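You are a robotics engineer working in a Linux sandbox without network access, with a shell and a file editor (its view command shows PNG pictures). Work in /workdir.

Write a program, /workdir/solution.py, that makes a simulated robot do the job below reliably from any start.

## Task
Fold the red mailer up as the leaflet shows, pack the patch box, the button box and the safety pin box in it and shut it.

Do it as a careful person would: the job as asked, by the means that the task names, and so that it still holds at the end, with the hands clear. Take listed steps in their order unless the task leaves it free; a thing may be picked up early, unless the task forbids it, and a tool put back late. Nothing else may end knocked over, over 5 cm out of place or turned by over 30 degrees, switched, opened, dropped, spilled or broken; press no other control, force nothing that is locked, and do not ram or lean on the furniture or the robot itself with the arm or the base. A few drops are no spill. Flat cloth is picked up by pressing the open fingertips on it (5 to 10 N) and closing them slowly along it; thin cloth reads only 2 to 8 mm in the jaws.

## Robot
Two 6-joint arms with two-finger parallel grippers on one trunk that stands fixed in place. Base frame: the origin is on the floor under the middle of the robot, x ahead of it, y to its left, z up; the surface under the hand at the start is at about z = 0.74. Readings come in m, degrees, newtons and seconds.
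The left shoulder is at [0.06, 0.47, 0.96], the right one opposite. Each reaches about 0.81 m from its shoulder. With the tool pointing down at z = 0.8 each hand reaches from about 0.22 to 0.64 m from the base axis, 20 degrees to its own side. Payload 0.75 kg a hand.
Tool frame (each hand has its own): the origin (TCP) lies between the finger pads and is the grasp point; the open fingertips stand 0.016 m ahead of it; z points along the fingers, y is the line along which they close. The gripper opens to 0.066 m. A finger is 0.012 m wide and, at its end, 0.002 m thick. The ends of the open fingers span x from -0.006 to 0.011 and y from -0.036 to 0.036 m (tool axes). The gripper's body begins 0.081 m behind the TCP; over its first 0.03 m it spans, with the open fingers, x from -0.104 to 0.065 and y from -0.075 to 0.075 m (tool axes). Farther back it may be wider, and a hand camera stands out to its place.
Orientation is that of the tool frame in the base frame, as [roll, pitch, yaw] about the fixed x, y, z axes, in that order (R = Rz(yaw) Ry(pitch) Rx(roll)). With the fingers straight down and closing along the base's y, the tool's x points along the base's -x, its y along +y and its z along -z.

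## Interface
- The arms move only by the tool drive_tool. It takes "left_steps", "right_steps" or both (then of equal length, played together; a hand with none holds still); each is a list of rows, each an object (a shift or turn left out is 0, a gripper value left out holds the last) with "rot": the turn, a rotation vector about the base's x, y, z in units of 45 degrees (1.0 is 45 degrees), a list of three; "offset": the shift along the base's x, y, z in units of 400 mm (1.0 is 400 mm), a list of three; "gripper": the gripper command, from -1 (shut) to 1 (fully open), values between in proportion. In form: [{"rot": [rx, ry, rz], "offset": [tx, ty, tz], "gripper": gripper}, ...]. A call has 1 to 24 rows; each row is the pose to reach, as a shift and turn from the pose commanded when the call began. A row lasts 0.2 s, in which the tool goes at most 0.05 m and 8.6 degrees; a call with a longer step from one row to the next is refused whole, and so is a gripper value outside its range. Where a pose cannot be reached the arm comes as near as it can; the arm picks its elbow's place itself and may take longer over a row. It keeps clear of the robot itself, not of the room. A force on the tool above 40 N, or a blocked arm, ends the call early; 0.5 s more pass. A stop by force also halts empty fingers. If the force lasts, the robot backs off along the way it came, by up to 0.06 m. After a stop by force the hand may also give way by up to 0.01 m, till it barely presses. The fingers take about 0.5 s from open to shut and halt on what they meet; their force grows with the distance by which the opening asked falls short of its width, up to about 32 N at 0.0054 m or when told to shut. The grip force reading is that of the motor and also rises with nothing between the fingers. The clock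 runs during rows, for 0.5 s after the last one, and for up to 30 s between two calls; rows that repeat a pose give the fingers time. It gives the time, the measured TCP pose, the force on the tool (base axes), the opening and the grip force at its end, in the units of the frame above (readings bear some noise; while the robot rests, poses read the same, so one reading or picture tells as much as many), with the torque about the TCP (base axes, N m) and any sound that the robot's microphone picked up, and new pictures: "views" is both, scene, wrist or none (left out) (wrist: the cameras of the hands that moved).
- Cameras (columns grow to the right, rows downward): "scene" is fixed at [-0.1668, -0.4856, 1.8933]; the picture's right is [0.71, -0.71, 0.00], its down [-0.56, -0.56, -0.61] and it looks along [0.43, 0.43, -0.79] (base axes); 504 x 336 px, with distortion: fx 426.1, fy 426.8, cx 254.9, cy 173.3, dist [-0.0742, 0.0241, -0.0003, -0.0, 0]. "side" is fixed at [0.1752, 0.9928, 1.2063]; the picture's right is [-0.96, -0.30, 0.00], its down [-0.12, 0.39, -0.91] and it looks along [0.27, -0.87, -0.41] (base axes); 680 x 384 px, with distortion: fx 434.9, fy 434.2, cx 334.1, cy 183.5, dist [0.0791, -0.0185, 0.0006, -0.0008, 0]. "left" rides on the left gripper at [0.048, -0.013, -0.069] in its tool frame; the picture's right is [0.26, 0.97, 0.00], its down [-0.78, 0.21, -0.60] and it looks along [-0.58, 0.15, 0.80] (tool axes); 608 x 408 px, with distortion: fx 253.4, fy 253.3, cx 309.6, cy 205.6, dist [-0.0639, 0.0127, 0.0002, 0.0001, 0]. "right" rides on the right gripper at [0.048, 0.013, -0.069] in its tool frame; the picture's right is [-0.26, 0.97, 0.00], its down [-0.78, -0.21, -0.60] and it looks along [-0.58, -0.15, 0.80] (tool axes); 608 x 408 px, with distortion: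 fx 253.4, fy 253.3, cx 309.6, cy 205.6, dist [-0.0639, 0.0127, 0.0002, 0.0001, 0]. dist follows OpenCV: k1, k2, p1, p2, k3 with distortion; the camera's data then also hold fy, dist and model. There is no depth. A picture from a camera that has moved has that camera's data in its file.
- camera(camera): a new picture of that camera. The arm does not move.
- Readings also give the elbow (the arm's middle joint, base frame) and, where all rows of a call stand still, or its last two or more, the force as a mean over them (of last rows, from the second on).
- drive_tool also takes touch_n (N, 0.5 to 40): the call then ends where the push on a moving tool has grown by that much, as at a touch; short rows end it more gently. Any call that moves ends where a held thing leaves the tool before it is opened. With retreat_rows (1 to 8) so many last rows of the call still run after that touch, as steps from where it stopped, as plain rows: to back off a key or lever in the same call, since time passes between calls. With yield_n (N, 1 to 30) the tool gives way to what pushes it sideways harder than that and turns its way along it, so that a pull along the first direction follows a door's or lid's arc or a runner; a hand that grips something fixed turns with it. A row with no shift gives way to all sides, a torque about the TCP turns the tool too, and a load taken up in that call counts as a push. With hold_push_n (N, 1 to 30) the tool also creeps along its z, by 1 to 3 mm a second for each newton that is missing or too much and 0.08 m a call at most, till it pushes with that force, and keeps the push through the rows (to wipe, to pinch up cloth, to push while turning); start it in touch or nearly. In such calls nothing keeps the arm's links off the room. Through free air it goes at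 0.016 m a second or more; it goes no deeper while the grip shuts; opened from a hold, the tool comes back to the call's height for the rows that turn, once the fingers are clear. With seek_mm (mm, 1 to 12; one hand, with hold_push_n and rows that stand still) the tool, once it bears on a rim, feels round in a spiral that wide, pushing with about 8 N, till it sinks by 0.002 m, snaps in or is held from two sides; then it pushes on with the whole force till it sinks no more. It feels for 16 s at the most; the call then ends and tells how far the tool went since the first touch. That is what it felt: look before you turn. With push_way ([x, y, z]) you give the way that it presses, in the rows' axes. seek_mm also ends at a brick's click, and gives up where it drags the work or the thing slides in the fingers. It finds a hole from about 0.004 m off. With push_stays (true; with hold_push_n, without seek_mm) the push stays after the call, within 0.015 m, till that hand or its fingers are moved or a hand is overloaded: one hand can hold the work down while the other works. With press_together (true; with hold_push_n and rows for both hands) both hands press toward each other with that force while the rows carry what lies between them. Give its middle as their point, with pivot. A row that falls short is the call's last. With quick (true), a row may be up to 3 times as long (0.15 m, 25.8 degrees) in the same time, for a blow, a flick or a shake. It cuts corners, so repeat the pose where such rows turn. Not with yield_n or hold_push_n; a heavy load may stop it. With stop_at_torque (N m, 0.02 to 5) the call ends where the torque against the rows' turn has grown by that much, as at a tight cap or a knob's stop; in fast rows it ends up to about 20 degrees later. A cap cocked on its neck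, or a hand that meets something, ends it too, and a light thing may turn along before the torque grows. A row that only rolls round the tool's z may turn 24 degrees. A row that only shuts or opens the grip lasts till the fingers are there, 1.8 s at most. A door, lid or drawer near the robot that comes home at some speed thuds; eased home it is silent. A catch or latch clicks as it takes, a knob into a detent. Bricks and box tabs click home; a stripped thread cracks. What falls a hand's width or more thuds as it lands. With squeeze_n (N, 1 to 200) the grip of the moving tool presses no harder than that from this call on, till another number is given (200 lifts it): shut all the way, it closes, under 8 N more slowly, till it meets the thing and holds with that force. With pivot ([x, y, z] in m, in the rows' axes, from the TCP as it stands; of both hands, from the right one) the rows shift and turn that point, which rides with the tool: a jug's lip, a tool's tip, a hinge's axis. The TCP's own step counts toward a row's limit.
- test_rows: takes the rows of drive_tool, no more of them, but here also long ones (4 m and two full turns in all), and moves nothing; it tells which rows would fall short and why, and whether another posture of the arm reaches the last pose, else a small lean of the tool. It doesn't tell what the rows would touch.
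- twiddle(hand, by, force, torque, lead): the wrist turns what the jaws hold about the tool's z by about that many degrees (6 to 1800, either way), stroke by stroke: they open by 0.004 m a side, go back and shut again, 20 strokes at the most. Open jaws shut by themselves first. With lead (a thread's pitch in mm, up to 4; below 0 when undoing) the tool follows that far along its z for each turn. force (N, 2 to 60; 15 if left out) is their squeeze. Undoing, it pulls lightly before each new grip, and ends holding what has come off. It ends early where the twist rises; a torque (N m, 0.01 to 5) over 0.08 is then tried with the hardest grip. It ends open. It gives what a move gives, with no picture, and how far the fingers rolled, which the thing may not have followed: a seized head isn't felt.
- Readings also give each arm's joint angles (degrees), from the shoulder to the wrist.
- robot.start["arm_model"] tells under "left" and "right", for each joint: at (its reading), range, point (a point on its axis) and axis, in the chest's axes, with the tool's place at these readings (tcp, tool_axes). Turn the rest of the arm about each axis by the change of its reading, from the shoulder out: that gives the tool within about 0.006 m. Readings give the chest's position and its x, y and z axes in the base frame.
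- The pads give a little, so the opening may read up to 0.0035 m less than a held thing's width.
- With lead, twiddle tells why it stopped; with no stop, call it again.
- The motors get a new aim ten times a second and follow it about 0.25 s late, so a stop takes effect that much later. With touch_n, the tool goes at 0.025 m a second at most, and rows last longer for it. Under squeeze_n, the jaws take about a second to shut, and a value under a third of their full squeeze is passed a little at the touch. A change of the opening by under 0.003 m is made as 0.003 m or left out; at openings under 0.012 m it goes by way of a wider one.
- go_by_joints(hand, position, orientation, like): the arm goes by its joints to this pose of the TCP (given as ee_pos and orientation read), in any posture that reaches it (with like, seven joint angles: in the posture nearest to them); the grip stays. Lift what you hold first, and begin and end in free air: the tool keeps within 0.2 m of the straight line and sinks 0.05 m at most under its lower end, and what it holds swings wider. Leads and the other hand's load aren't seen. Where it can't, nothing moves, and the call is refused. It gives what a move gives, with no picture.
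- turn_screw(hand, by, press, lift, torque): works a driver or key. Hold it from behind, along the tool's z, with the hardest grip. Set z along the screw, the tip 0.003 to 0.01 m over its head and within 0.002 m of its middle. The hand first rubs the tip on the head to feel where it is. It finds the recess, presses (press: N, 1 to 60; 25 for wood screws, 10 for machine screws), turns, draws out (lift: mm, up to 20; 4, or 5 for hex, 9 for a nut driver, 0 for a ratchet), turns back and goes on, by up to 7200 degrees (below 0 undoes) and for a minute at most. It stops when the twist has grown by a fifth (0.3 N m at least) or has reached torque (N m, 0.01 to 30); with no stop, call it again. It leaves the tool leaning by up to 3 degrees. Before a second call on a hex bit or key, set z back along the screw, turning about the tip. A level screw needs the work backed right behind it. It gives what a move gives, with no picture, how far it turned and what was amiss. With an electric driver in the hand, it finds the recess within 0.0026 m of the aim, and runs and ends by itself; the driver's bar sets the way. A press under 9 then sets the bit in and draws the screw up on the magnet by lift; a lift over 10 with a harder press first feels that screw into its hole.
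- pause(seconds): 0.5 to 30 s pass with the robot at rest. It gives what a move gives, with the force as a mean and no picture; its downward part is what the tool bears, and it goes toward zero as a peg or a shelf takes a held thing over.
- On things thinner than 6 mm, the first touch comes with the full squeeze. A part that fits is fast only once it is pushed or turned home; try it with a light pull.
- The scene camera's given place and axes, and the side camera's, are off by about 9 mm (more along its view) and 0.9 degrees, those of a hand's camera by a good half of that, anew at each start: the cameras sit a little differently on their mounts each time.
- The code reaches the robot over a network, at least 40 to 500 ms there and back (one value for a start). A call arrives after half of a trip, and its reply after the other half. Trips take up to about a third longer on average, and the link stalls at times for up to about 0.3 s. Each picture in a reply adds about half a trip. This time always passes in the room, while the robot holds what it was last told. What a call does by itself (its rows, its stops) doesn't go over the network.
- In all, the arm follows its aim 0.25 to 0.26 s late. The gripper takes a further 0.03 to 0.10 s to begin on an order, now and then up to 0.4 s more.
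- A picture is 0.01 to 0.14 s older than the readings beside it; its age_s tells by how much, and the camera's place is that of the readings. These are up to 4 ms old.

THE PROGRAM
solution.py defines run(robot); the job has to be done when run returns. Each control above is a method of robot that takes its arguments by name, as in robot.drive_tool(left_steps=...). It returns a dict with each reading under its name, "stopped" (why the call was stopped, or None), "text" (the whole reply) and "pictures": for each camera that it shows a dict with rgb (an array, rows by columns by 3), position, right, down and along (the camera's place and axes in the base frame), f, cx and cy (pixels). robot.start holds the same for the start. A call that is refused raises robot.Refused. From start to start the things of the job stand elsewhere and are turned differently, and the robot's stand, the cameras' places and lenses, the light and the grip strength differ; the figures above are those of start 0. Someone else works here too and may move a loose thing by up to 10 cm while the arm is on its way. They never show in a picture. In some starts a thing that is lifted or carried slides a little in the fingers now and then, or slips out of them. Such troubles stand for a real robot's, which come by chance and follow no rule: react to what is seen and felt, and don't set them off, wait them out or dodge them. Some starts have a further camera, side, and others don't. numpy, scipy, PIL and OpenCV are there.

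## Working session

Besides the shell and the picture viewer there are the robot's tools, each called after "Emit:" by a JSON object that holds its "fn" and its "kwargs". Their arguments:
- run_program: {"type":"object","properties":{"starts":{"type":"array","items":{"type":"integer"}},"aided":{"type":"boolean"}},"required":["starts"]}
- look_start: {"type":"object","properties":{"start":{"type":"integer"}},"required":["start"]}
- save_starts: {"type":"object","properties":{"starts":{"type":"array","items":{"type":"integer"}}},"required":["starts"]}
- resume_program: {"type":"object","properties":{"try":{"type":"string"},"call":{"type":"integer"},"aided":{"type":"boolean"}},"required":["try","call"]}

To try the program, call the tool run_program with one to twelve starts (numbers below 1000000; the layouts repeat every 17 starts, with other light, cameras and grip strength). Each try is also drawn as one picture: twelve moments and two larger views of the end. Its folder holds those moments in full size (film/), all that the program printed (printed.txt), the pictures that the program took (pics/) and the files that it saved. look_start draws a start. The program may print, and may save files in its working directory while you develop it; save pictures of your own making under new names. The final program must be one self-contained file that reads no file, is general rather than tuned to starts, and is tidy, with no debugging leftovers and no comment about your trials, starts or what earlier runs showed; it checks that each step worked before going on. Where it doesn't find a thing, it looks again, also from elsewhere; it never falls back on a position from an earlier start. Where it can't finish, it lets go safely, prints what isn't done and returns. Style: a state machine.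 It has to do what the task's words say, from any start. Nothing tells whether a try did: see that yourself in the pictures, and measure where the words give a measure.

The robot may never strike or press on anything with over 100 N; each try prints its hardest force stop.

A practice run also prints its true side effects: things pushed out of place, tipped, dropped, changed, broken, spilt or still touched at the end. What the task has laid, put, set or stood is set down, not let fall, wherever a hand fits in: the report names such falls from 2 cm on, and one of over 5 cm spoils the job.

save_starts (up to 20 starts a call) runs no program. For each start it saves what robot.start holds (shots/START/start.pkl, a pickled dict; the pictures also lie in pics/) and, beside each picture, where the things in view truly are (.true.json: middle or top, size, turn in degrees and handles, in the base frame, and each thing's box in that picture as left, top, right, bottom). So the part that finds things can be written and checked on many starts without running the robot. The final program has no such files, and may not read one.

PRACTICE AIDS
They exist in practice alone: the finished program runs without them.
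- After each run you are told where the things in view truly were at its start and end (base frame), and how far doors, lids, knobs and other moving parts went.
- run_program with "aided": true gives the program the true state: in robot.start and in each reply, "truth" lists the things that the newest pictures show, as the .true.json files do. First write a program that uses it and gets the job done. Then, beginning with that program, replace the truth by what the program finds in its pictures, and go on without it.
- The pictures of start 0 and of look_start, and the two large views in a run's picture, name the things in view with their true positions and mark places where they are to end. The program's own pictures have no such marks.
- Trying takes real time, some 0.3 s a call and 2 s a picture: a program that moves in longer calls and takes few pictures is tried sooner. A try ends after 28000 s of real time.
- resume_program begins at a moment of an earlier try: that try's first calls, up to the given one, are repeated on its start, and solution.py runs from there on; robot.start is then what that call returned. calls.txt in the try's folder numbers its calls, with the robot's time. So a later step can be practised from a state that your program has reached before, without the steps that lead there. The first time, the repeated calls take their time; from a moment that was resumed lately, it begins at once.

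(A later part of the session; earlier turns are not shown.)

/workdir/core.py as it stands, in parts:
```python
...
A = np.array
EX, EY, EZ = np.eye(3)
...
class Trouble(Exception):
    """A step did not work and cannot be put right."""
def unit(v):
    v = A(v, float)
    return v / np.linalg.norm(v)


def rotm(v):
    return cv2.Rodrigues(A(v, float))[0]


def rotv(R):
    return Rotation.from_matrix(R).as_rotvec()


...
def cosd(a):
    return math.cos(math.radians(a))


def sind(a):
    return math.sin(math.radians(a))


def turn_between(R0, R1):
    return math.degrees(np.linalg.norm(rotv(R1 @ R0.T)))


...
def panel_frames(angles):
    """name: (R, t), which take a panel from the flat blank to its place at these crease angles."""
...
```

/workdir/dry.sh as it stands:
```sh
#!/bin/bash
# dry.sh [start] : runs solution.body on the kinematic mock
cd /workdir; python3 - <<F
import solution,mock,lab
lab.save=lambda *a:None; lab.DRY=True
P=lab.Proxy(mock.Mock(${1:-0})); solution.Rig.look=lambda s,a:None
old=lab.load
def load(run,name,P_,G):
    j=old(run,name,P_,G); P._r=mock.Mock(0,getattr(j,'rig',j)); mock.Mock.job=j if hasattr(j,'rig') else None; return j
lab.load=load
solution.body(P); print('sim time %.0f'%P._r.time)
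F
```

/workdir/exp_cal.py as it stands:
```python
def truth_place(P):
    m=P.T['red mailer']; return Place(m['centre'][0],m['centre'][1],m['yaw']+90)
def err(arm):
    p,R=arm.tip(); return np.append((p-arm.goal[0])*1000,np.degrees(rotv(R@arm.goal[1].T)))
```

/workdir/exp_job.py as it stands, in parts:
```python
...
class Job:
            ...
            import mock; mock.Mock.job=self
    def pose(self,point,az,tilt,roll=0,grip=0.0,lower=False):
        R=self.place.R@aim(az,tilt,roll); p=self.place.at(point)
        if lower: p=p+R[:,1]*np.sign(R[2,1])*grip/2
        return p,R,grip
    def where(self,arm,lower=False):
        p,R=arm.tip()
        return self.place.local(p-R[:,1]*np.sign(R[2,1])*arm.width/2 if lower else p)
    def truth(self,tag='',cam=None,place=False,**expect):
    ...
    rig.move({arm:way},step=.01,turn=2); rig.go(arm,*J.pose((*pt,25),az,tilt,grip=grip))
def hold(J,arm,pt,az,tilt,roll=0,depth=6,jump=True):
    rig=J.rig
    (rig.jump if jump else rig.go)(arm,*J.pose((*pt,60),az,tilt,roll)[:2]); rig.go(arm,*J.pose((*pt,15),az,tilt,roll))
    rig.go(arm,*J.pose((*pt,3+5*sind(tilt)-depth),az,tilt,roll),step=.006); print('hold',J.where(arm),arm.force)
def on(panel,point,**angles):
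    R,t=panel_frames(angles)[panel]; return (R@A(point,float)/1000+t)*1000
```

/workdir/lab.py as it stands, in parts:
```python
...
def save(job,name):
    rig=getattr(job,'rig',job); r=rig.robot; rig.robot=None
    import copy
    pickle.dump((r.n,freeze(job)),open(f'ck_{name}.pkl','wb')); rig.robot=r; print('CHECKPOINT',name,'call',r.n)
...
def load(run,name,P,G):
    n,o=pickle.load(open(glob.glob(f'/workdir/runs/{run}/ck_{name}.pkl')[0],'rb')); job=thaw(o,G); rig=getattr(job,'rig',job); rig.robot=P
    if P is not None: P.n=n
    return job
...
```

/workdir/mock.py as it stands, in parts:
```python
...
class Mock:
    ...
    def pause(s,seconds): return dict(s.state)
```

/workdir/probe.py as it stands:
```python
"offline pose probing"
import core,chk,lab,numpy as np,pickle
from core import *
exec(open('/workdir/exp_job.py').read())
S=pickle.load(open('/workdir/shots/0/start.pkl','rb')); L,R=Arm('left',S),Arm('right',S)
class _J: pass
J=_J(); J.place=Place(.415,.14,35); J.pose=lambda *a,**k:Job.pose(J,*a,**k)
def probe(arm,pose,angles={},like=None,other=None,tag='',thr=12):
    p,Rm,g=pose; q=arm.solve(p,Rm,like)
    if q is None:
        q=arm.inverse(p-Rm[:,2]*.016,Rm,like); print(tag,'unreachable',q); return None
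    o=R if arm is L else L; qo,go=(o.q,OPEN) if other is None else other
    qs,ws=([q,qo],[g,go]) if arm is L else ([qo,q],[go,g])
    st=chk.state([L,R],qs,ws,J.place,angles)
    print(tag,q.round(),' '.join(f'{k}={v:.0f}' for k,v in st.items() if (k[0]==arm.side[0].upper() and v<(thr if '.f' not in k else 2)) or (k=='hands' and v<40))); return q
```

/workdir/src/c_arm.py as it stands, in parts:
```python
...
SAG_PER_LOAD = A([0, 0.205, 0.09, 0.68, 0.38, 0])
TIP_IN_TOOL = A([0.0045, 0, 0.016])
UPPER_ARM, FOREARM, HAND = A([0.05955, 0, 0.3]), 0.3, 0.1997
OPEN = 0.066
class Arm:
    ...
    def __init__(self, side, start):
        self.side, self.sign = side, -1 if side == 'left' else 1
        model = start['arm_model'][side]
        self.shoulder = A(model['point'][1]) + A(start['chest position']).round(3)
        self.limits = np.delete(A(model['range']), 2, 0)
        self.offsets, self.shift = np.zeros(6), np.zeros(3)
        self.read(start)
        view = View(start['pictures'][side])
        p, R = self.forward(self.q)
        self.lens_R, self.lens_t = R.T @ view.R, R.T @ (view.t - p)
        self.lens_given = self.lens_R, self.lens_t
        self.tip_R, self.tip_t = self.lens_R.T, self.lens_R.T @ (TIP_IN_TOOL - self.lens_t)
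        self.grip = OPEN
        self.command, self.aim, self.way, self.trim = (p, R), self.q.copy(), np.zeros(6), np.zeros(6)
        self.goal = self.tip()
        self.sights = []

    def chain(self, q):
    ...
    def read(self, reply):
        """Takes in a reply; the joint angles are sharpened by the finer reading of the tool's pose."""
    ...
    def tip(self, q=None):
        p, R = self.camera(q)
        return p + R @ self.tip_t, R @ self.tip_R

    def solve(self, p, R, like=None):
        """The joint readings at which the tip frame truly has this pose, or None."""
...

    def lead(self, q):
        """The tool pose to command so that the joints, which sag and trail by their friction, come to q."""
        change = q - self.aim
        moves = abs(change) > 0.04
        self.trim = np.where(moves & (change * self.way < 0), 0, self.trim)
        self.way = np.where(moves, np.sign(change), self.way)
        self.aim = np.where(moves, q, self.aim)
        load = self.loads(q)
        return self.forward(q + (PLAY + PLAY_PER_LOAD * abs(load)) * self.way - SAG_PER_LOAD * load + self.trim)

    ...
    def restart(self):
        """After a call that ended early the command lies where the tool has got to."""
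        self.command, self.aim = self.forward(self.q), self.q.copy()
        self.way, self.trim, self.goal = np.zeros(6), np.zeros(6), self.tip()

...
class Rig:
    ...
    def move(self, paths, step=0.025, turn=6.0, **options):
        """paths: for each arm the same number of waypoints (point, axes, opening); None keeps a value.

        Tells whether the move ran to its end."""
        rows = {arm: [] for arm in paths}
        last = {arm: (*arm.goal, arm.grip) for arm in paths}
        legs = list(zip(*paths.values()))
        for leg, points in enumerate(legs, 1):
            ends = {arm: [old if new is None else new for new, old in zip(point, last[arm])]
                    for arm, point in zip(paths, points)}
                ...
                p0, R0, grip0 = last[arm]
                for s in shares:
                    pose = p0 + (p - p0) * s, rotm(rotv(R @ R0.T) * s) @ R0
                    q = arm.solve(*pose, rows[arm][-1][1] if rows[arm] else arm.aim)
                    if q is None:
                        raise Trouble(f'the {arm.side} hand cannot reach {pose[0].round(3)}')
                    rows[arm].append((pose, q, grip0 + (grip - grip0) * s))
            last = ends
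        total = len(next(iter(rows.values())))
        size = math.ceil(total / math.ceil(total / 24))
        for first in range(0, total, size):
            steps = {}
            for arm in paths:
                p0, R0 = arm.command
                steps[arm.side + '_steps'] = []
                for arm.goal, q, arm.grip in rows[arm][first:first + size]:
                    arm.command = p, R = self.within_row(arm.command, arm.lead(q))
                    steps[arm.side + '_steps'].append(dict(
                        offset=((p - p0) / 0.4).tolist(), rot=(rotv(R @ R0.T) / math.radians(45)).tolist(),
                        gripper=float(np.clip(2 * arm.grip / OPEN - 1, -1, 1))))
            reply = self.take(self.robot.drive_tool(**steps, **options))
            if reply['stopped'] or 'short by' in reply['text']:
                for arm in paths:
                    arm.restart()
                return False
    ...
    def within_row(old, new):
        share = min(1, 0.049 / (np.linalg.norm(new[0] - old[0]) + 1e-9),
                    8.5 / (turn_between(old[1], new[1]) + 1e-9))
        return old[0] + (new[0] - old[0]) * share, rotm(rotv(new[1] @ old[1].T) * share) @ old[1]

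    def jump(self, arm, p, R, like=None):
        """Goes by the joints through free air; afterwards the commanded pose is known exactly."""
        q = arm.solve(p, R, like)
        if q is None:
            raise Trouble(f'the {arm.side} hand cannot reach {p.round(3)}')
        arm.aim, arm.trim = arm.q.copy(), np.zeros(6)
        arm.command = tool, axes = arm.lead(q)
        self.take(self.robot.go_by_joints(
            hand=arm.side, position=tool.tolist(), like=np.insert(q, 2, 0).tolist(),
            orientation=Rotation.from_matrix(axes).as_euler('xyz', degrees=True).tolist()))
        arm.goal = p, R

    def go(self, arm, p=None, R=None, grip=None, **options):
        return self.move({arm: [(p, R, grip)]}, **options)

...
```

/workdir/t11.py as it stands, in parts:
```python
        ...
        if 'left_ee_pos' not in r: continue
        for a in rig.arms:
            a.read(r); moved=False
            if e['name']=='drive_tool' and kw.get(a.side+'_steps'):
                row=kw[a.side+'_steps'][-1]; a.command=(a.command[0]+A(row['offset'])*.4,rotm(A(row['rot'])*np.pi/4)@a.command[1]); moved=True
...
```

```bash
cd /workdir && python3 - <<'E'
s=open('src/c_arm.py').read()
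s=s.replace("TIP_IN_TOOL =","GIVE = A([0.44, 0.2, 0.2, 0.7, 0.42, 2.0])\nTIP_IN_TOOL =")
s=s.replace("        self.grip = OPEN\n","        self.grip, self.push = OPEN, np.zeros(3)\n")
s=s.replace('''    def lead(self, q):''','''    def give(self, q, push):
        """How far the soft joints must be commanded beyond q for the fingertips to push with this force."""
        points, axes, p, R = self.chain(q)
        return GIVE * (np.cross(axes, p + R @ TIP_IN_TOOL - points) @ push)

    def lead(self, q):''')
s=s.replace("self.way, self.trim, self.goal = np.zeros(6), np.zeros(6), self.tip()","self.way, self.trim, self.push, self.goal = np.zeros(6), np.zeros(6), np.zeros(3), self.tip()")
old=s[s.index('        """paths: for each arm'):s.index('        total = len(next')]
new='''        """paths: for each arm the same number of waypoints (point, axes, opening, push); None keeps a value.

        Tells whether the move ran to its end."""
        rows = {arm: [] for arm in paths}
        last = {arm: (*arm.goal, arm.grip, arm.push) for arm in paths}
        legs = list(zip(*paths.values()))
        for leg, points in enumerate(legs, 1):
            ends = {arm: [old if new is None else new for new, old in zip((*point, np.zeros(3)), last[arm])]
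                    for arm, point in zip(paths, points)}
            count = math.ceil(max(max(1, np.linalg.norm(p - last[arm][0]) / step, turn_between(last[arm][1], R) / turn,
                                      np.linalg.norm(push - last[arm][3]) / 6)
                                  for arm, (p, R, _, push) in ends.items()) - 1e-3)
            shares = np.arange(1, count + 1) / count
            if leg == len(legs):
                shares = np.append(shares[:-1], 1 - A([0.45, 0.15, 0]) / count)
            for arm, (p, R, grip, push) in ends.items():
                p0, R0, grip0, push0 = last[arm]
                for s in shares:
                    pose = p0 + (p - p0) * s, rotm(rotv(R @ R0.T) * s) @ R0
                    q = arm.solve(*pose, rows[arm][-1][1] if rows[arm] else arm.aim)
                    if q is None:
                        raise Trouble(f'the {arm.side} hand cannot reach {pose[0].round(3)}')
                    rows[arm].append((pose, q, grip0 + (grip - grip0) * s, push0 + (push - push0) * s))
            last = ends
'''
s=s.replace(old,new)
s=s.replace('''                for arm.goal, q, arm.grip in rows[arm][first:first + size]:
                    arm.command = p, R = self.within_row(arm.command, arm.lead(q))''','''                for arm.goal, q, arm.grip, arm.push in rows[arm][first:first + size]:
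                    arm.command = p, R = self.within_row(arm.command, arm.lead(q + arm.give(q, arm.push)))''')
s=s.replace('''    def go(self, arm, p=None, R=None, grip=None, **options):
        return self.move({arm: [(p, R, grip)]}, **options)''','''    def go(self, arm, p=None, R=None, grip=None, push=np.zeros(3), **options):
        return self.move({arm: [(p, R, grip, push)]}, **options)''')
s=s.replace("        arm.goal = p, R\n\n    def go","        arm.goal, arm.push = (p, R), np.zeros(3)\n\n    def go")
open('src/c_arm.py','w').write(s)
s=open('lab.py').read()
s=s.replace("    if P is not None: P.n=n","    for a in rig.arms:\n        if not hasattr(a,'push'): a.push=np.zeros(3)\n    if P is not None: P.n=n")
open('lab.py','w').write(s)
s=open('exp_job.py').read()
s=s.replace("grip=0.0,lower=False):","grip=0.0,lower=False,push=(0,0,0)):").replace("        return p,R,grip\n","        return p,R,grip,self.place.R@A(push,float)\n")
s=s[:s.index('def hold')]+'''def hold(J,arm,pt,az,tilt,roll=0,force=20,jump=True):
    rig=J.rig
    (rig.jump if jump else rig.go)(arm,*J.pose((*pt,60),az,tilt,roll)[:2]); rig.go(arm,*J.pose((*pt,15),az,tilt,roll))
    z=3+(5 if roll==0 else 2.3)*sind(tilt)
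    rig.move({arm:[J.pose((*pt,z),az,tilt,roll),J.pose((*pt,z),az,tilt,roll,push=(0,0,-force))]},step=.006); print('hold',J.where(arm),arm.force)
'''+s[s.index('def on('):]
open('exp_job.py','w').write(s)
s=open('probe.py').read().replace("p,Rm,g=pose;","p,Rm,g=pose[:3];"); open('probe.py','w').write(s)
E
cat exp_cal.py exp_job.py - <<'E' | ./mk.sh
def body(P):
    J=lab.load('017_start0','A',P,globals()); rig=J.rig; L,R=rig.arms
    z=3+5*sind(38)
    rig.go(R,*J.pose((-10,-70,12),20,38))
    rig.move({R:[J.pose((-10,-70,z),20,38),J.pose((-10,-70,z),20,38,push=(0,0,-20))]},step=.006); print('hold',J.where(R),R.force)
    g=.02
    def at(Y,Z,a=0,F=0,N=0,tilt=42): return J.pose(on('lbe',(88,Y,Z),lbe=a),-90,tilt,-90,g,True,push=(0,-F*cosd(a),-F*sind(a)-N))
    rig.go(L,*at(160,30)); J.truth('','left',place=True)
    def show(tag): J.truth('%s %s %s'%(tag,J.where(L,True),J.place.R.T@L.force))
    rig.move({L:[at(156,10),at(154,1.5),at(154,1.5,N=3)]},step=.005); show('down'); z=J.where(L,True)[2]
    rig.move({L:[at(154,z,F=2),at(148.5,z,F=4),at(148.5,z,F=9,N=1)]},step=.003); show('push')
    for a in (10,20,30,40):
        rig.go(L,*at(148.5,1.5,a,9),step=.004); show('arc %d'%a)
    rig.move({L:[at(150,1.5,40),at(162,1.5,40)]},step=.006); show('free')
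    lab.save(J,'B')
    def at(Y,Z,a=0,tilt=50,F=0): return J.pose(on('lbe',(88,Y,Z),lbe=a),-90,tilt,-90,0,push=(0,0,-F))
    rig.move({L:[at(165,30),at(163,5),at(140,5)]},step=.008); show('under')
    for a,tilt in ((45,55),(90,55),(120,45),(150,25),(165,10),(178,5)):
        rig.go(L,*at(140,-2,a,tilt),step=.008); show('over %d'%a)
    rig.go(L,*at(140,-2,178,5,8),step=.008); show('press')
    rig.move({L:[at(140,-10,a,20) for a in (170,140,110,80,50)]}); show('released')
    J.truth('','left')
E
./dry.sh | grep -v '~'
```

```text
hold [-31.2 -79.7 -36.1] [-0.6  0.6 -0.5]
MOCK: jump left [ 10.    8.9 134.1  58.5  28.9 -10.1] [  6.7  14.6 136.3  80.9  30.1 -35.8]

down [ 86.8 155.4  -0.5] [-0.1 -0.3 -0.6]
push [ 86.  141.3   2.8] [-0.1 -0.3 -0.6]
arc 10 [ 85.7 140.9  13.8] [-0.1 -0.3 -0.6]
arc 20 [ 85.1 139.6  21.5] [-0.1 -0.3 -0.6]
arc 30 [ 84.5 137.1  28.4] [-0.1 -0.3 -0.6]
arc 40 [ 84.1 133.2  34.6] [-0.1 -0.3 -0.6]
free [ 88.  146.3  44.7] [-0.1 -0.3 -0.6]
under [ 88. 140.   5.] [-0.1 -0.3 -0.6]
over 45 [ 88.  129.3  30.9] [-0.1 -0.3 -0.6]
over 90 [87.9 98.6 46.4] [-0.1 -0.3 -0.6]
over 120 [87.9 75.6 42.2] [-0.1 -0.3 -0.6]
over 150 [88.  57.8 27. ] [-0.1 -0.3 -0.6]
over 165 [88.  52.5 16.5] [-0.1 -0.3 -0.6]
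over 178 [88.  50.2  6.5] [-0.1 -0.3 -0.6]
press [85.3 55.  -0.8] [-0.1 -0.3 -0.6]
released [ 88.  132.7  28.6] [-0.1 -0.3 -0.6]

sim time 39
```

Emit:
{"fn": "resume_program", "kwargs": {"try": "017_start0", "call": 118, "aided": true}}

```text
start 0: the program ran to its end; ended at 226 s after 21 calls; force stops 0; side effects: kit box is still touched; picture: runs/018_start0/film.png
truly, at the start (base frame, m): red mailer middle [0.361, 0.286, 0.741], turned -74.0 degrees; patch box middle [0.398, -0.048, 0.748], turned -84.0 degrees; red mailer inside top [0.365, 0.287, 0.743], turned -74.0 degrees; button box middle [0.298, -0.054, 0.748], turned -105.0 degrees; safety pin box middle [0.476, -0.035, 0.748], turned -108.0 degrees; red mailer front wall middle [0.27, 0.26, 0.741], turned to 0.0 degrees (shut 90.0, open 0.0); red mailer right front ear middle [0.304, 0.143, 0.741], turned to -0.0 degrees (shut 90.0, open 0.0); red mailer right outer wall middle [0.398, 0.156, 0.741], turned to -0.0 degrees (shut 90.0, open 0.0); red mailer back wall middle [0.453, 0.312, 0.741], turned to -0.0 degrees (shut 90.0, open 0.0); red mailer right inner wall middle [0.42, 0.08, 0.741], turned to 0.0 degrees (shut 90.0, open 0.0); red mailer right wall top middle [0.409, 0.118, 0.741], turned to 0.0 degrees (shut 90.0, open 0.0); red mailer left front ear middle [0.237, 0.377, 0.741], turned to -0.0 degrees (shut 90.0, open 0.0); red mailer right back ear middle [0.485, 0.195, 0.741], turned to 0.0 degrees (shut 90.0, open 0.0); red mailer left outer wall middle [0.324, 0.416, 0.741], turned to -0.0 degrees (shut 90.0, open 0.0); red mailer left back ear middle [0.418, 0.428, 0.741], turned to 0.0 degrees (shut 90.0, open 0.0); red mailer left wall top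 middle [0.313, 0.454, 0.741], turned to 0.0 degrees (shut 90.0, open 0.0)
truly, at the end (base frame, m): red mailer middle [0.404, 0.15, 0.741], turned -61.0 degrees; patch box middle [0.508, -0.232, 0.748], turned 180.0 degrees; red mailer inside top [0.408, 0.152, 0.743], turned -61.0 degrees; button box middle [0.51, -0.157, 0.748], turned -180.0 degrees; safety pin box middle [0.509, -0.307, 0.748], turned -180.0 degrees; red mailer left back ear middle [0.428, 0.301, 0.742], turned to 0.0 degrees (shut 90.0, open 0.0); red mailer right outer wall middle [0.47, 0.032, 0.742], turned to 0.0 degrees (shut 90.0, open 0.0); red mailer right front ear middle [0.381, -0.002, 0.742], turned to 0.0 degrees (shut 90.0, open 0.0); red mailer left outer wall middle [0.339, 0.268, 0.741], turned to -0.0 degrees (shut 90.0, open 0.0); red mailer left wall top middle [0.319, 0.302, 0.741], turned to 0.0 degrees (shut 90.0, open 0.0); red mailer right wall top middle [0.489, -0.003, 0.742], turned to -0.0 degrees (shut 90.0, open 0.0); red mailer front wall middle [0.321, 0.103, 0.742], turned to 0.0 degrees (shut 90.0, open 0.0); red mailer left lid wing middle [0.514, 0.341, 0.742], turned to 0.0 degrees (shut 90.0, open 0.0); red mailer left inner wall middle [0.3, 0.337, 0.742], turned to 0.0 degrees (shut 90.0, open 0.0); red mailer right back ear middle [0.546, 0.089, 0.742], turned to 0.0 degrees (shut 90.0, open 0.0); red mailer back wall middle [0.488, 0.196, 0.741], turned to -0.0 degrees (shut 90.0, open 0.0)
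truly, parts that move: red mailer front wall turns from 90 (shut) to 0 (open) degrees: 0 at the start, 0 to 0 on the way, 0 at the end; red mailer right front ear turns from 90 (shut) to 0 (open) degrees: -0 at the start, -0 to -0 on the way, 0 at the end; red mailer right outer wall turns from 90 (shut) to 0 (open) degrees: -0 at the start, -0 to -0 on the way, 0 at the end; red mailer back wall turns from 90 (shut) to 0 (open) degrees: -0 at the start, -0 to -0 on the way, -0 at the end; red mailer right inner wall turns from 90 (shut) to 0 (open) degrees: 0 at the start, 0 to 0 on the way, 0 at the end; red mailer right wall top turns from 90 (shut) to 0 (open) degrees: 0 at the start, 0 to 0 on the way, -0 at the end; red mailer left front ear turns from 90 (shut) to 0 (open) degrees: -0 at the start, -0 to -0 on the way, 0 at the end; red mailer right back ear turns from 90 (shut) to 0 (open) degrees: 0 at the start, 0 to 0 on the way, 0 at the end
```

```bash
cd /workdir && cat $(ls -d runs/* | tail -1)/out.txt
```

```text
hold [-12.7 -69.6   5.5] [ 3.7  6.1 21.6]
[122]  at [1. 2. 1.] yaw -1 tilt 0 
[123] down [ 85.5 155.3   1. ] [-0.   0.8  7.6] at [-0. -0.  1.] yaw -0 tilt 0 
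[124] push [ 87.1 138.3   6.5] [ 0.3  0.7 -2.1] at [-0. -0.  1.] yaw -0 tilt 0 
[125] arc 10 [ 82.9 140.3  13.3] [ 0.8 -0.8 -2.2] at [-0. -0.  1.] yaw -0 tilt 0 
[126] arc 20 [ 82.5 140.4  20.1] [ 1.3  0.1 -2.3] at [-0. -0.  1.] yaw -0 tilt 0 
[127] arc 30 [ 83.5 135.8  29. ] [-0.6  1.  -2.8] at [-0. -0.  1.] yaw -0 tilt 0 
[128] arc 40 [ 83.1 132.1  34.7] [-1.2 -0.5 -2.8] at [-0. -0.  1.] yaw -0 tilt 0 
[129] free [ 87.5 146.4  44. ] [ 1.5 -1.9 -2.9] at [-0. -0.  1.] yaw -0 tilt 0 
CHECKPOINT B call 129
[130] under [ 88.6 140.    5.4] [-0.3  1.2  1.2] at [-0. -0.  1.] yaw -0 tilt 0 
[131] over 45 [ 89.3 131.   30.1] [ 1.2 -0.5 -3. ] at [-0. -0.  1.] yaw -0 tilt 0 
[132] over 90 [88.3 97.7 47. ] [ 0.   0.7 -3.2] at [-0. -0.  1.] yaw -0 tilt 0 
[133] over 120 [87.3 75.8 41.8] [ 0.4  0.8 -2.1] at [-0. -0.  1.] yaw -0 tilt 0 
[134] over 150 [87.7 58.1 27.7] [-2.8  3.3  0.9] at [-0. -0.  1.] yaw -0 tilt 0 
[135] over 165 [88.  52.4 16.9] [-1.5  4.1  0.6] at [-0. -0.  1.] yaw -0 tilt 0 
[136] over 178 [88.  49.8  6.8] [-1.8  2.6  1.3] at [-0. -0.  1.] yaw -0 tilt 0 
[137] press [85.4 53.6  2.3] [ 1.8 -0.4 12.2] at [-0. -0.  1.] yaw -0 tilt 0 
[138] released [ 87.7 133.8  28.7] [ 1.3 -0.3  2. ] at [-0. -0.  1.] yaw -0 tilt 0 
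[139]  at [-0. -0.  1.] yaw -0 tilt 0 
real time 64 s
```

```bash
cd /workdir && cat exp_cal.py exp_job.py - <<'E' | ./mk.sh
def body(P):
    J=lab.load('017_start0','A',P,globals()); rig=J.rig; L,R=rig.arms
    z=3+5*sind(38)
    rig.go(R,*J.pose((-10,-70,12),20,38))
    rig.move({R:[J.pose((-10,-70,z),20,38),J.pose((-10,-70,z),20,38,push=(0,0,-20))]},step=.006); print('hold',J.where(R),R.force)
    g=OPEN; tilt=10
    def at(Y,Z,a=0,F=0,N=0): return J.pose(on('lbe',(88,Y,Z),lbe=a),-90,tilt,-90,g,True,push=(0,-F*cosd(a),-F*sind(a)-N))
    rig.go(L,*at(160,30)); J.truth('','left',place=True); lab.save(J,'A')
    def show(tag): J.truth('   %s %s %s'%(tag,J.where(L,True),J.place.R.T@L.force))
    for tilt in (10,20,32,45,57,10):
        print('tilt',tilt); z=2.3*sind(tilt)-.5
        rig.move({L:[at(156,20),at(153.5,6),at(153,z),at(153,z,N=4)]},step=.005); show('down')
        rig.go(L,*at(148.5,z,F=3,N=4),step=.003); show('slide')
        rig.go(L,*at(148.5,z,F=12,N=4),step=.003); show('push')
        rig.go(L,*at(148.5,z,10,10),step=.003); show('lift')
        rig.move({L:[at(150,z,10),at(157,z,10)]},step=.004); show('free')
E
./dry.sh | grep -v '~' | grep -i -e mock -e time -e error
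```

```text
sim time 68
```

Emit:
{"fn": "resume_program", "kwargs": {"try": "017_start0", "call": 118, "aided": true}}

```text
start 0: the program ran to its end; ended at 253 s after 34 calls; force stops 0; side effects: kit box is still touched; picture: runs/019_start0/film.png
truly, at the start (base frame, m): red mailer middle [0.361, 0.286, 0.741], turned -74.0 degrees; patch box middle [0.398, -0.048, 0.748], turned -84.0 degrees; red mailer inside top [0.365, 0.287, 0.743], turned -74.0 degrees; button box middle [0.298, -0.054, 0.748], turned -105.0 degrees; safety pin box middle [0.476, -0.035, 0.748], turned -108.0 degrees; red mailer front wall middle [0.27, 0.26, 0.741], turned to 0.0 degrees (shut 90.0, open 0.0); red mailer right front ear middle [0.304, 0.143, 0.741], turned to -0.0 degrees (shut 90.0, open 0.0); red mailer right outer wall middle [0.398, 0.156, 0.741], turned to -0.0 degrees (shut 90.0, open 0.0); red mailer back wall middle [0.453, 0.312, 0.741], turned to -0.0 degrees (shut 90.0, open 0.0); red mailer right inner wall middle [0.42, 0.08, 0.741], turned to 0.0 degrees (shut 90.0, open 0.0); red mailer right wall top middle [0.409, 0.118, 0.741], turned to 0.0 degrees (shut 90.0, open 0.0); red mailer left front ear middle [0.237, 0.377, 0.741], turned to -0.0 degrees (shut 90.0, open 0.0); red mailer right back ear middle [0.485, 0.195, 0.741], turned to 0.0 degrees (shut 90.0, open 0.0); red mailer left outer wall middle [0.324, 0.416, 0.741], turned to -0.0 degrees (shut 90.0, open 0.0); red mailer left back ear middle [0.418, 0.428, 0.741], turned to 0.0 degrees (shut 90.0, open 0.0); red mailer left wall top middle [0.313, 0.454, 0.741], turned to 0.0 degrees (shut 90.0, open 0.0)
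truly, at the end (base frame, m): red mailer middle [0.41, 0.149, 0.741], turned -64.0 degrees; patch box middle [0.508, -0.232, 0.748], turned 180.0 degrees; red mailer inside top [0.413, 0.15, 0.743], turned -64.0 degrees; button box middle [0.51, -0.157, 0.748], turned -180.0 degrees; safety pin box middle [0.509, -0.307, 0.748], turned -180.0 degrees; red mailer left back ear middle [0.442, 0.299, 0.742], turned to 0.0 degrees (shut 90.0, open 0.0); red mailer right outer wall middle [0.469, 0.027, 0.742], turned to 0.0 degrees (shut 90.0, open 0.0); red mailer left outer wall middle [0.351, 0.27, 0.741], turned to -0.0 degrees (shut 90.0, open 0.0); red mailer right front ear middle [0.378, -0.002, 0.742], turned to 0.0 degrees (shut 90.0, open 0.0); red mailer left wall top middle [0.334, 0.306, 0.741], turned to 0.0 degrees (shut 90.0, open 0.0); red mailer right wall top middle [0.486, -0.009, 0.742], turned to -0.0 degrees (shut 90.0, open 0.0); red mailer front wall middle [0.324, 0.107, 0.742], turned to 0.0 degrees (shut 90.0, open 0.0); red mailer left inner wall middle [0.316, 0.341, 0.742], turned to 0.0 degrees (shut 90.0, open 0.0); red mailer left lid wing middle [0.53, 0.334, 0.742], turned to 0.0 degrees (shut 90.0, open 0.0); red mailer right back ear middle [0.548, 0.081, 0.742], turned to 0.0 degrees (shut 90.0, open 0.0); red mailer back wall middle [0.496, 0.19, 0.742], turned to 0.0 degrees (shut 90.0, open 0.0)
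truly, parts that move: red mailer front wall turns from 90 (shut) to 0 (open) degrees: 0 at the start, 0 to 0 on the way, 0 at the end; red mailer right front ear turns from 90 (shut) to 0 (open) degrees: -0 at the start, -0 to -0 on the way, 0 at the end; red mailer right outer wall turns from 90 (shut) to 0 (open) degrees: -0 at the start, -0 to -0 on the way, 0 at the end; red mailer back wall turns from 90 (shut) to 0 (open) degrees: -0 at the start, -0 to -0 on the way, 0 at the end; red mailer right inner wall turns from 90 (shut) to 0 (open) degrees: 0 at the start, 0 to 0 on the way, 0 at the end; red mailer right wall top turns from 90 (shut) to 0 (open) degrees: 0 at the start, 0 to 0 on the way, -0 at the end; red mailer left front ear turns from 90 (shut) to 0 (open) degrees: -0 at the start, -0 to -0 on the way, -0 at the end; red mailer right back ear turns from 90 (shut) to 0 (open) degrees: 0 at the start, 0 to 0 on the way, 0 at the end
```

```bash
cd /workdir && cat $(ls -d runs/* | tail -1)/out.txt
```

```text
hold [-12.7 -69.6   5.5] [ 3.7  6.1 21.6]
[122]  at [1. 2. 1.] yaw -1 tilt 0 
CHECKPOINT A call 122
tilt 10
[123]    down [ 86.9 152.1  -0.3] [ 0.2 -0.6 16.7] at [-0. -0.  1.] yaw -0 tilt 0 
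[124]    slide [ 86.9 149.3  -0.4] [-3.1  8.3  6.2] at [-0. -0.  1.] yaw -0 tilt 0 
[125]    push [ 89.7 146.5   0.3] [ 3.2 12.8 -0.9] at [ 1. -1.  1.] yaw -0 tilt 0 lbe=0.7
[126]    lift [ 90.7 145.3  10. ] [ 1.4  7.6 -2.8] at [ 1. -2.  1.] yaw -1 tilt 0 lbe=11
[127]    free [ 87.8 155.8  10.2] [ 2.3 -3.1 -2.5] at [ 1. -2.  1.] yaw -1 tilt 0 
tilt 20
[128]    down [ 87.7 152.2  -0. ] [-0.1 -1.6  8.2] at [ 1. -2.  1.] yaw -1 tilt 0 
[129]    slide [ 88.  152.2  -0.2] [-1.8 12.4 12.5] at [ 1. -2.  1.] yaw -1 tilt 0 
[130]    push [ 86.6 142.9   2.4] [ 0.5  7.  -1.9] at [ 3. -3.  1.] yaw -2 tilt 0 
[131]    lift [ 88.  141.3  10.9] [-1.7  2.8 -2.9] at [ 3. -3.  1.] yaw -2 tilt 0 lbe=9
[132]    free [ 88.2 156.   11.1] [ 2.6 -2.9 -1.5] at [ 3. -3.  1.] yaw -2 tilt 0 
tilt 32
[133]    down [ 87.1 152.6   0.6] [ 2.9 -0.4  9.2] at [ 3. -3.  1.] yaw -2 tilt 0 
[134]    slide [ 87.3 148.8   0.5] [-3.3 10.4  9.6] at [ 3. -3.  1.] yaw -2 tilt 0 
[135]    push [ 84.5 142.    2.4] [ 1.2  7.1 -1.8] at [ 3. -3.  1.] yaw -2 tilt 0 
[136]    lift [ 85.8 139.3  14.5] [ 0.   0.2 -2.5] at [ 3. -3.  1.] yaw -2 tilt 0 
[137]    free [ 87.3 154.6  12.2] [ 2.4 -2.5 -2.8] at [ 3. -3.  1.] yaw -2 tilt 0 
tilt 45
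[138]    down [ 86.7 152.6   0.8] [ 3.2 -1.8  5.1] at [ 3. -3.  1.] yaw -2 tilt 0 
[139]    slide [ 87.2 152.2   0.6] [-8.5 20.2 22.9] at [ 3. -3.  1.] yaw -2 tilt 0 
[140]    push [ 83.9 138.7   5.3] [-0.3 -0.3 -2.3] at [ 3. -3.  1.] yaw -2 tilt 0 
[141]    lift [ 84.2 140.3  12.7] [ 1.5 -1.8 -3. ] at [ 3. -3.  1.] yaw -2 tilt 0 
[142]    free [ 87.7 156.4  11.8] [ 1.6 -1.5 -2. ] at [ 3. -3.  1.] yaw -2 tilt 0 
tilt 57
[143]    down [ 85.5 152.8   1.2] [ 2.3 -1.3  4.1] at [ 3. -3.  1.] yaw -2 tilt 0 
[144]    slide [ 86.8 148.7   1.1] [-1.6  6.6  6. ] at [ 3. -3.  1.] yaw -2 tilt 0 
[145]    push [ 83.6 142.1   2.9] [-0.6  4.  -1.2] at [ 3. -3.  1.] yaw -2 tilt 0 
[146]    lift [ 84.6 141.3  13.4] [ 1.8 -1.1 -4. ] at [ 3. -3.  1.] yaw -2 tilt 0 lbe=1.3
[147]    free [ 87.6 156.2  12.6] [ 2.2 -1.9 -3.5] at [ 3. -3.  1.] yaw -2 tilt 0 lbe=1.3
tilt 10
[148]    down [ 87.7 151.2  -0.3] [ 2.5 -1.9 15.6] at [ 3. -3.  1.] yaw -2 tilt 0 lbe=1.3
[149]    slide [ 87.3 146.8  -0.4] [-1.6  4.9  3.5] at [ 3. -3.  1.] yaw -2 tilt 0 lbe=1.3
[150]    push [ 87.7 141.5   0.7] [ 1.2  6.8 -3.2] at [ 4. -3.  1.] yaw -3 tilt 0 lbe=1.7
[151]    lift [ 89.3 139.6  12.1] [ 0.3  1.9 -3.4] at [ 5. -4.  1.] yaw -3 tilt 0 lbe=14
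[152]    free [ 86.9 156.6  11.1] [ 1.6 -3.7 -1.3] at [ 5. -4.  1.] yaw -3 tilt 0 
real time 118 s
```

```bash
cd /workdir && cat >> exp_job.py <<'E'
def pry(J,arm,panel,edge,out,holder,roll,angle=45,F=8,tilt=10,g=OPEN,hinge=None):
    "edge: (X,Y) on the panel's edge; out: azimuth of its outward normal"
    rig=J.rig; n=A([cosd(out),sind(out),0]); z=2.3*sind(tilt); hinge=hinge or panel
    def at(gap,Z,a=0,F=0,N=0):
        p=on(panel,A([*edge,Z])+n*gap,**{hinge:a}); d=unit(A([*holder,1.5])-A([*edge,1.5])); d=panel_frames({hinge:a})[panel][0]@d
        return J.pose(p,out+180,tilt,roll,g,True,push=d*F-EZ*N)
    def show(tag): J.truth('   %s %s %s'%(tag,J.where(arm,True),J.place.R.T@arm.force))
    rig.move({arm:[at(5,20)]}); rig.move({arm:[at(3.5,6),at(3,z),at(3,z,N=2)]},step=.005); show('down'); z=J.where(arm,True)[2]
    rig.move({arm:[at(-1.5,z,F=3,N=3),at(-1.5,z,F=F+2,N=3)]},step=.003); show('push')
    rig.move({arm:[at(-1.5,z,a,F) for a in np.linspace(0,angle,6)[1:]]},step=.005); show('lift')
    rig.move({arm:[at(0,z,angle),at(10,z,angle)]},step=.005); show('free')
E
cat exp_cal.py exp_job.py - <<'E' | ./mk.sh
def body(P):
    J=lab.load('019_start0','A',P,globals()); rig=J.rig; L,R=rig.arms
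    J.truth('','left',place=True)
    def show(tag): J.truth('   %s %s %s'%(tag,J.where(L,True),J.place.R.T@L.force))
    pry(J,L,'lbe',(88,149.8),90,(-10,-70),-90,50)
    J.truth('','left',place=True)
    lab.save(J,'B')
    def at(Y,Z,a=0,tilt=50,F=0): return J.pose(on('lbe',(88,Y,Z),lbe=a),-90,tilt,-90,0,push=(0,0,-F))
    rig.move({L:[at(170,45),at(165,7)]}); rig.move({L:[at(140,6)]},step=.008); show('under')
    for a,tilt in ((45,55),(90,55),(120,45),(140,30),(155,20),(168,10),(178,5)):
        rig.go(L,*at(140,-2,a,tilt),step=.008); show('over %d'%a)
        if a>=120:
            rig.move({L:[at(140,-6,b,45 if b<120 else 30) for b in range(a-20,30,-25)]}); show('    rest')
            rig.move({L:[at(140,-4,b,45 if b<120 else 30) for b in range(70,a,25)]})
    rig.go(L,*at(140,0,178,5,8),step=.008); show('press')
    rig.move({L:[at(140,-10,a,20) for a in (170,140,110,80,50)]}); show('released')
    J.truth('','left')
E
./dry.sh | grep -v '~' | grep -i -e mock -e time -e error
```

```text
sim time 61
```

Emit:
{"fn": "resume_program", "kwargs": {"try": "019_start0", "call": 122, "aided": true}}

```text
start 0: the program ran to its end; ended at 252 s after 29 calls; force stops 0; side effects: kit box is still touched; picture: runs/020_start0/film.png
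truly, at the start (base frame, m): red mailer middle [0.361, 0.286, 0.741], turned -74.0 degrees; patch box middle [0.398, -0.048, 0.748], turned -84.0 degrees; red mailer inside top [0.365, 0.287, 0.743], turned -74.0 degrees; button box middle [0.298, -0.054, 0.748], turned -105.0 degrees; safety pin box middle [0.476, -0.035, 0.748], turned -108.0 degrees; red mailer front wall middle [0.27, 0.26, 0.741], turned to 0.0 degrees (shut 90.0, open 0.0); red mailer right front ear middle [0.304, 0.143, 0.741], turned to -0.0 degrees (shut 90.0, open 0.0); red mailer right outer wall middle [0.398, 0.156, 0.741], turned to -0.0 degrees (shut 90.0, open 0.0); red mailer back wall middle [0.453, 0.312, 0.741], turned to -0.0 degrees (shut 90.0, open 0.0); red mailer right inner wall middle [0.42, 0.08, 0.741], turned to 0.0 degrees (shut 90.0, open 0.0); red mailer right wall top middle [0.409, 0.118, 0.741], turned to 0.0 degrees (shut 90.0, open 0.0); red mailer left front ear middle [0.237, 0.377, 0.741], turned to -0.0 degrees (shut 90.0, open 0.0); red mailer right back ear middle [0.485, 0.195, 0.741], turned to 0.0 degrees (shut 90.0, open 0.0); red mailer left outer wall middle [0.324, 0.416, 0.741], turned to -0.0 degrees (shut 90.0, open 0.0); red mailer left back ear middle [0.418, 0.428, 0.741], turned to 0.0 degrees (shut 90.0, open 0.0); red mailer left wall top middle [0.313, 0.454, 0.741], turned to 0.0 degrees (shut 90.0, open 0.0)
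truly, at the end (base frame, m): red mailer middle [0.405, 0.149, 0.741], turned -61.0 degrees; patch box middle [0.508, -0.232, 0.748], turned 180.0 degrees; red mailer inside top [0.408, 0.151, 0.743], turned -61.0 degrees; button box middle [0.51, -0.157, 0.748], turned -180.0 degrees; safety pin box middle [0.509, -0.307, 0.748], turned -180.0 degrees; red mailer left back ear middle [0.443, 0.274, 0.768], turned to 99.6 degrees (shut 90.0, open 0.0); red mailer right outer wall middle [0.47, 0.031, 0.741], turned to 0.0 degrees (shut 90.0, open 0.0); red mailer right front ear middle [0.381, -0.002, 0.742], turned to 0.0 degrees (shut 90.0, open 0.0); red mailer left outer wall middle [0.339, 0.267, 0.742], turned to -0.0 degrees (shut 90.0, open 0.0); red mailer right wall top middle [0.489, -0.004, 0.742], turned to -0.0 degrees (shut 90.0, open 0.0); red mailer left wall top middle [0.32, 0.302, 0.742], turned to -0.0 degrees (shut 90.0, open 0.0); red mailer front wall middle [0.321, 0.103, 0.742], turned to 0.0 degrees (shut 90.0, open 0.0); red mailer left lid wing middle [0.515, 0.341, 0.742], turned to 0.0 degrees (shut 90.0, open 0.0); red mailer left inner wall middle [0.301, 0.337, 0.742], turned to 0.0 degrees (shut 90.0, open 0.0); red mailer right back ear middle [0.546, 0.089, 0.742], turned to 0.0 degrees (shut 90.0, open 0.0); red mailer back wall middle [0.488, 0.196, 0.741], turned to -0.0 degrees (shut 90.0, open 0.0)
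truly, parts that move: red mailer front wall turns from 90 (shut) to 0 (open) degrees: 0 at the start, 0 to 0 on the way, 0 at the end; red mailer right front ear turns from 90 (shut) to 0 (open) degrees: -0 at the start, -0 to -0 on the way, 0 at the end; red mailer right outer wall turns from 90 (shut) to 0 (open) degrees: -0 at the start, -0 to -0 on the way, 0 at the end; red mailer back wall turns from 90 (shut) to 0 (open) degrees: -0 at the start, -0 to 0.3 on the way, -0 at the end; red mailer right inner wall turns from 90 (shut) to 0 (open) degrees: 0 at the start, 0 to 0 on the way, 0 at the end; red mailer right wall top turns from 90 (shut) to 0 (open) degrees: 0 at the start, 0 to 0 on the way, -0 at the end; red mailer left front ear turns from 90 (shut) to 0 (open) degrees: -0 at the start, -0 to -0 on the way, -0 at the end; red mailer right back ear turns from 90 (shut) to 0 (open) degrees: 0 at the start, 0 to 0 on the way, 0 at the end
```

```bash
cd /workdir && cat $(ls -d runs/* | tail -1)/out.txt
```

```text
[123]  at [-0. -0.  1.] yaw -0 tilt 0 
[125]    down [ 86.3 151.8  -0.4] [1.5 0.5 9.2] at [-0. -0.  1.] yaw -0 tilt 0 
[126]    push [ 87.4 148.    0.3] [ 3.6 12.3 -1.8] at [-0. -0.  1.] yaw -0 tilt 0 lbe=0.7
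[127]    lift [ 86.4 130.8  40.6] [2.7 5.8 1. ] at [ 1. -1.  1.] yaw -0 tilt 0 lbe=47
[128]    free [ 88.  138.3  49.4] [ 2.4 -1.9 -2.2] at [ 1. -1.  1.] yaw -0 tilt 0 lbe=20
[129]  at [ 1. -1.  1.] yaw -0 tilt 0 lbe=20
CHECKPOINT B call 129
[131]    under [ 87.8 140.8   5.1] [-1.8  5.1  3.1] at [1. 0. 1.] yaw -0 tilt 0 lbe=20
[132]    over 45 [ 88.2 131.   30.1] [ 2.3 -1.  -3.8] at [1. 0. 1.] yaw -0 tilt 0 lbe=44
[133]    over 90 [87.5 98.5 47.1] [-0.3  1.9 -3.3] at [ 0. -1.  1.] yaw -0 tilt 0 lbe=88
[134]    over 120 [87.6 75.  42.1] [-0.7  1.6 -2.4] at [ 0. -1.  1.] yaw -0 tilt 0 lbe=117
[135]        rest [ 86.9 128.3  30.9] [ 1.7 -1.   0.5] at [ 0. -1.  1.] yaw -0 tilt 0 lbe=58
[137]    over 140 [87.1 62.6 32.1] [-0.9  2.5  1.3] at [ 0. -1.  1.] yaw -0 tilt 0 lbe=137
[138]        rest [ 87.6 133.1  27.2] [ 0.9 -0.8  2. ] at [ 0. -1.  1.] yaw -0 tilt 0 lbe=70
[140]    over 155 [87.8 56.  24.4] [-1.5  3.7  1.6] at [ 0. -1.  1.] yaw -0 tilt 0 lbe=150
[141]        rest [ 87.3 136.3  21.3] [ 0.7 -0.4  1.7] at [ 0. -1.  1.] yaw -0 tilt 0 lbe=78
[143]    over 168 [87.9 51.2 14.4] [-2.5  3.6  1.2] at [ 0. -1.  1.] yaw -0 tilt 0 lbe=165
[144]        rest [ 88.1 131.3  30. ] [-0.2 -0.9  1.6] at [ 0. -1.  1.] yaw -0 tilt 0 lbe=88
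[146]    over 178 [88.4 49.7  8.7] [-2.9  5.4  4.6] at [ 0. -1.  1.] yaw -0 tilt 0 lbe=172
[147]        rest [ 87.8 136.4  19.3] [ 1.  -0.5  1.4] at [ 0. -1.  1.] yaw -0 tilt 0 lbe=95
[149]    press [85.9 50.5  8.4] [-5.7  9.2 17.9] at [ 0. -1.  1.] yaw -0 tilt 0 lbe=172
[150]    released [ 88.  133.1  29. ] [ 1.3 -0.5  2.3] at [ 0. -1.  1.] yaw -0 tilt 0 lbe=100
[151]  at [ 0. -1.  1.] yaw -0 tilt 0 lbe=100
real time 108 s
```

```bash
cd /workdir && cat exp_cal.py exp_job.py - <<'E' | ./mk.sh
def body(P):
    J=lab.load('020_start0','B',P,globals()); rig=J.rig; L,R=rig.arms
    J.truth('','left',place=True)
    def show(tag): J.truth('   %s %s %s'%(tag,J.where(L,True),J.place.R.T@L.force))
    def at(Y,Z,a=0,tilt=50,F=0): return J.pose(on('lbe',(88,Y,Z),lbe=a),-90,tilt,-90,0,push=(0,0,-F))
    rig.move({L:[at(170,45),at(165,7)]}); rig.move({L:[at(140,6)]},step=.008); show('under')
    rig.go(L,*at(140,-2,30,45))
    for a,wait in ((100,0),(100,0),(100,0),(100,20),(100,0),(160,0),(160,0),(160,20),(176,0),(176,15),(176,0)):
        rig.move({L:[at(140,-2,b,45 if b<125 else 20) for b in np.linspace(45,a,6)]})
        if wait: P.pause(seconds=wait)
        show('over %d wait %d'%(a,wait))
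        rig.move({L:[at(140,-6,b,45 if b<125 else 20) for b in np.linspace(a-10,30,6)]}); show('    rest')
    P.pause(seconds=30); show('later')
E
./dry.sh | grep -v '~' | grep -i -e mock -e time -e error
```

```text
sim time 69
```

Emit:
{"fn": "resume_program", "kwargs": {"try": "020_start0", "call": 129, "aided": true}}

```text
start 0: the program ran to its end; ended at 360 s after 30 calls; force stops 0; side effects: kit box is still touched; picture: runs/021_start0/film.png
truly, at the start (base frame, m): red mailer middle [0.361, 0.286, 0.741], turned -74.0 degrees; patch box middle [0.398, -0.048, 0.748], turned -84.0 degrees; red mailer inside top [0.365, 0.287, 0.743], turned -74.0 degrees; button box middle [0.298, -0.054, 0.748], turned -105.0 degrees; safety pin box middle [0.476, -0.035, 0.748], turned -108.0 degrees; red mailer front wall middle [0.27, 0.26, 0.741], turned to 0.0 degrees (shut 90.0, open 0.0); red mailer right front ear middle [0.304, 0.143, 0.741], turned to -0.0 degrees (shut 90.0, open 0.0); red mailer right outer wall middle [0.398, 0.156, 0.741], turned to -0.0 degrees (shut 90.0, open 0.0); red mailer back wall middle [0.453, 0.312, 0.741], turned to -0.0 degrees (shut 90.0, open 0.0); red mailer right inner wall middle [0.42, 0.08, 0.741], turned to 0.0 degrees (shut 90.0, open 0.0); red mailer right wall top middle [0.409, 0.118, 0.741], turned to 0.0 degrees (shut 90.0, open 0.0); red mailer left front ear middle [0.237, 0.377, 0.741], turned to -0.0 degrees (shut 90.0, open 0.0); red mailer right back ear middle [0.485, 0.195, 0.741], turned to 0.0 degrees (shut 90.0, open 0.0); red mailer left outer wall middle [0.324, 0.416, 0.741], turned to -0.0 degrees (shut 90.0, open 0.0); red mailer left back ear middle [0.418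, 0.428, 0.741], turned to 0.0 degrees (shut 90.0, open 0.0); red mailer left wall top middle [0.313, 0.454, 0.741], turned to 0.0 degrees (shut 90.0, open 0.0)
truly, at the end (base frame, m): red mailer middle [0.404, 0.149, 0.741], turned -61.0 degrees; patch box middle [0.508, -0.232, 0.748], turned 180.0 degrees; red mailer inside top [0.408, 0.151, 0.743], turned -61.0 degrees; button box middle [0.51, -0.157, 0.748], turned -180.0 degrees; safety pin box middle [0.509, -0.307, 0.748], turned -180.0 degrees; red mailer left back ear middle [0.444, 0.273, 0.767], turned to 103.2 degrees (shut 90.0, open 0.0); red mailer right outer wall middle [0.47, 0.031, 0.741], turned to 0.0 degrees (shut 90.0, open 0.0); red mailer right front ear middle [0.381, -0.002, 0.741], turned to 0.0 degrees (shut 90.0, open 0.0); red mailer left outer wall middle [0.339, 0.267, 0.742], turned to -0.0 degrees (shut 90.0, open 0.0); red mailer left wall top middle [0.32, 0.302, 0.742], turned to -0.0 degrees (shut 90.0, open 0.0); red mailer right wall top middle [0.489, -0.004, 0.742], turned to -0.0 degrees (shut 90.0, open 0.0); red mailer front wall middle [0.321, 0.103, 0.741], turned to 0.0 degrees (shut 90.0, open 0.0); red mailer left inner wall middle [0.301, 0.337, 0.741], turned to 0.0 degrees (shut 90.0, open 0.0); red mailer left lid wing middle [0.515, 0.341, 0.742], turned to 0.0 degrees (shut 90.0, open 0.0); red mailer right back ear middle [0.546, 0.089, 0.741], turned to 0.0 degrees (shut 90.0, open 0.0); red mailer back wall middle [0.488, 0.196, 0.741], turned to -0.0 degrees (shut 90.0, open 0.0)
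truly, parts that move: red mailer front wall turns from 90 (shut) to 0 (open) degrees: 0 at the start, 0 to 0 on the way, 0 at the end; red mailer right front ear turns from 90 (shut) to 0 (open) degrees: -0 at the start, -0 to -0 on the way, 0 at the end; red mailer right outer wall turns from 90 (shut) to 0 (open) degrees: -0 at the start, -0 to -0 on the way, 0 at the end; red mailer back wall turns from 90 (shut) to 0 (open) degrees: -0 at the start, -0 to 0.3 on the way, -0 at the end; red mailer right inner wall turns from 90 (shut) to 0 (open) degrees: 0 at the start, 0 to 0 on the way, 0 at the end; red mailer right wall top turns from 90 (shut) to 0 (open) degrees: 0 at the start, 0 to 0 on the way, -0 at the end; red mailer left front ear turns from 90 (shut) to 0 (open) degrees: -0 at the start, -0 to -0 on the way, -0 at the end; red mailer right back ear turns from 90 (shut) to 0 (open) degrees: 0 at the start, 0 to 0 on the way, 0 at the end
```

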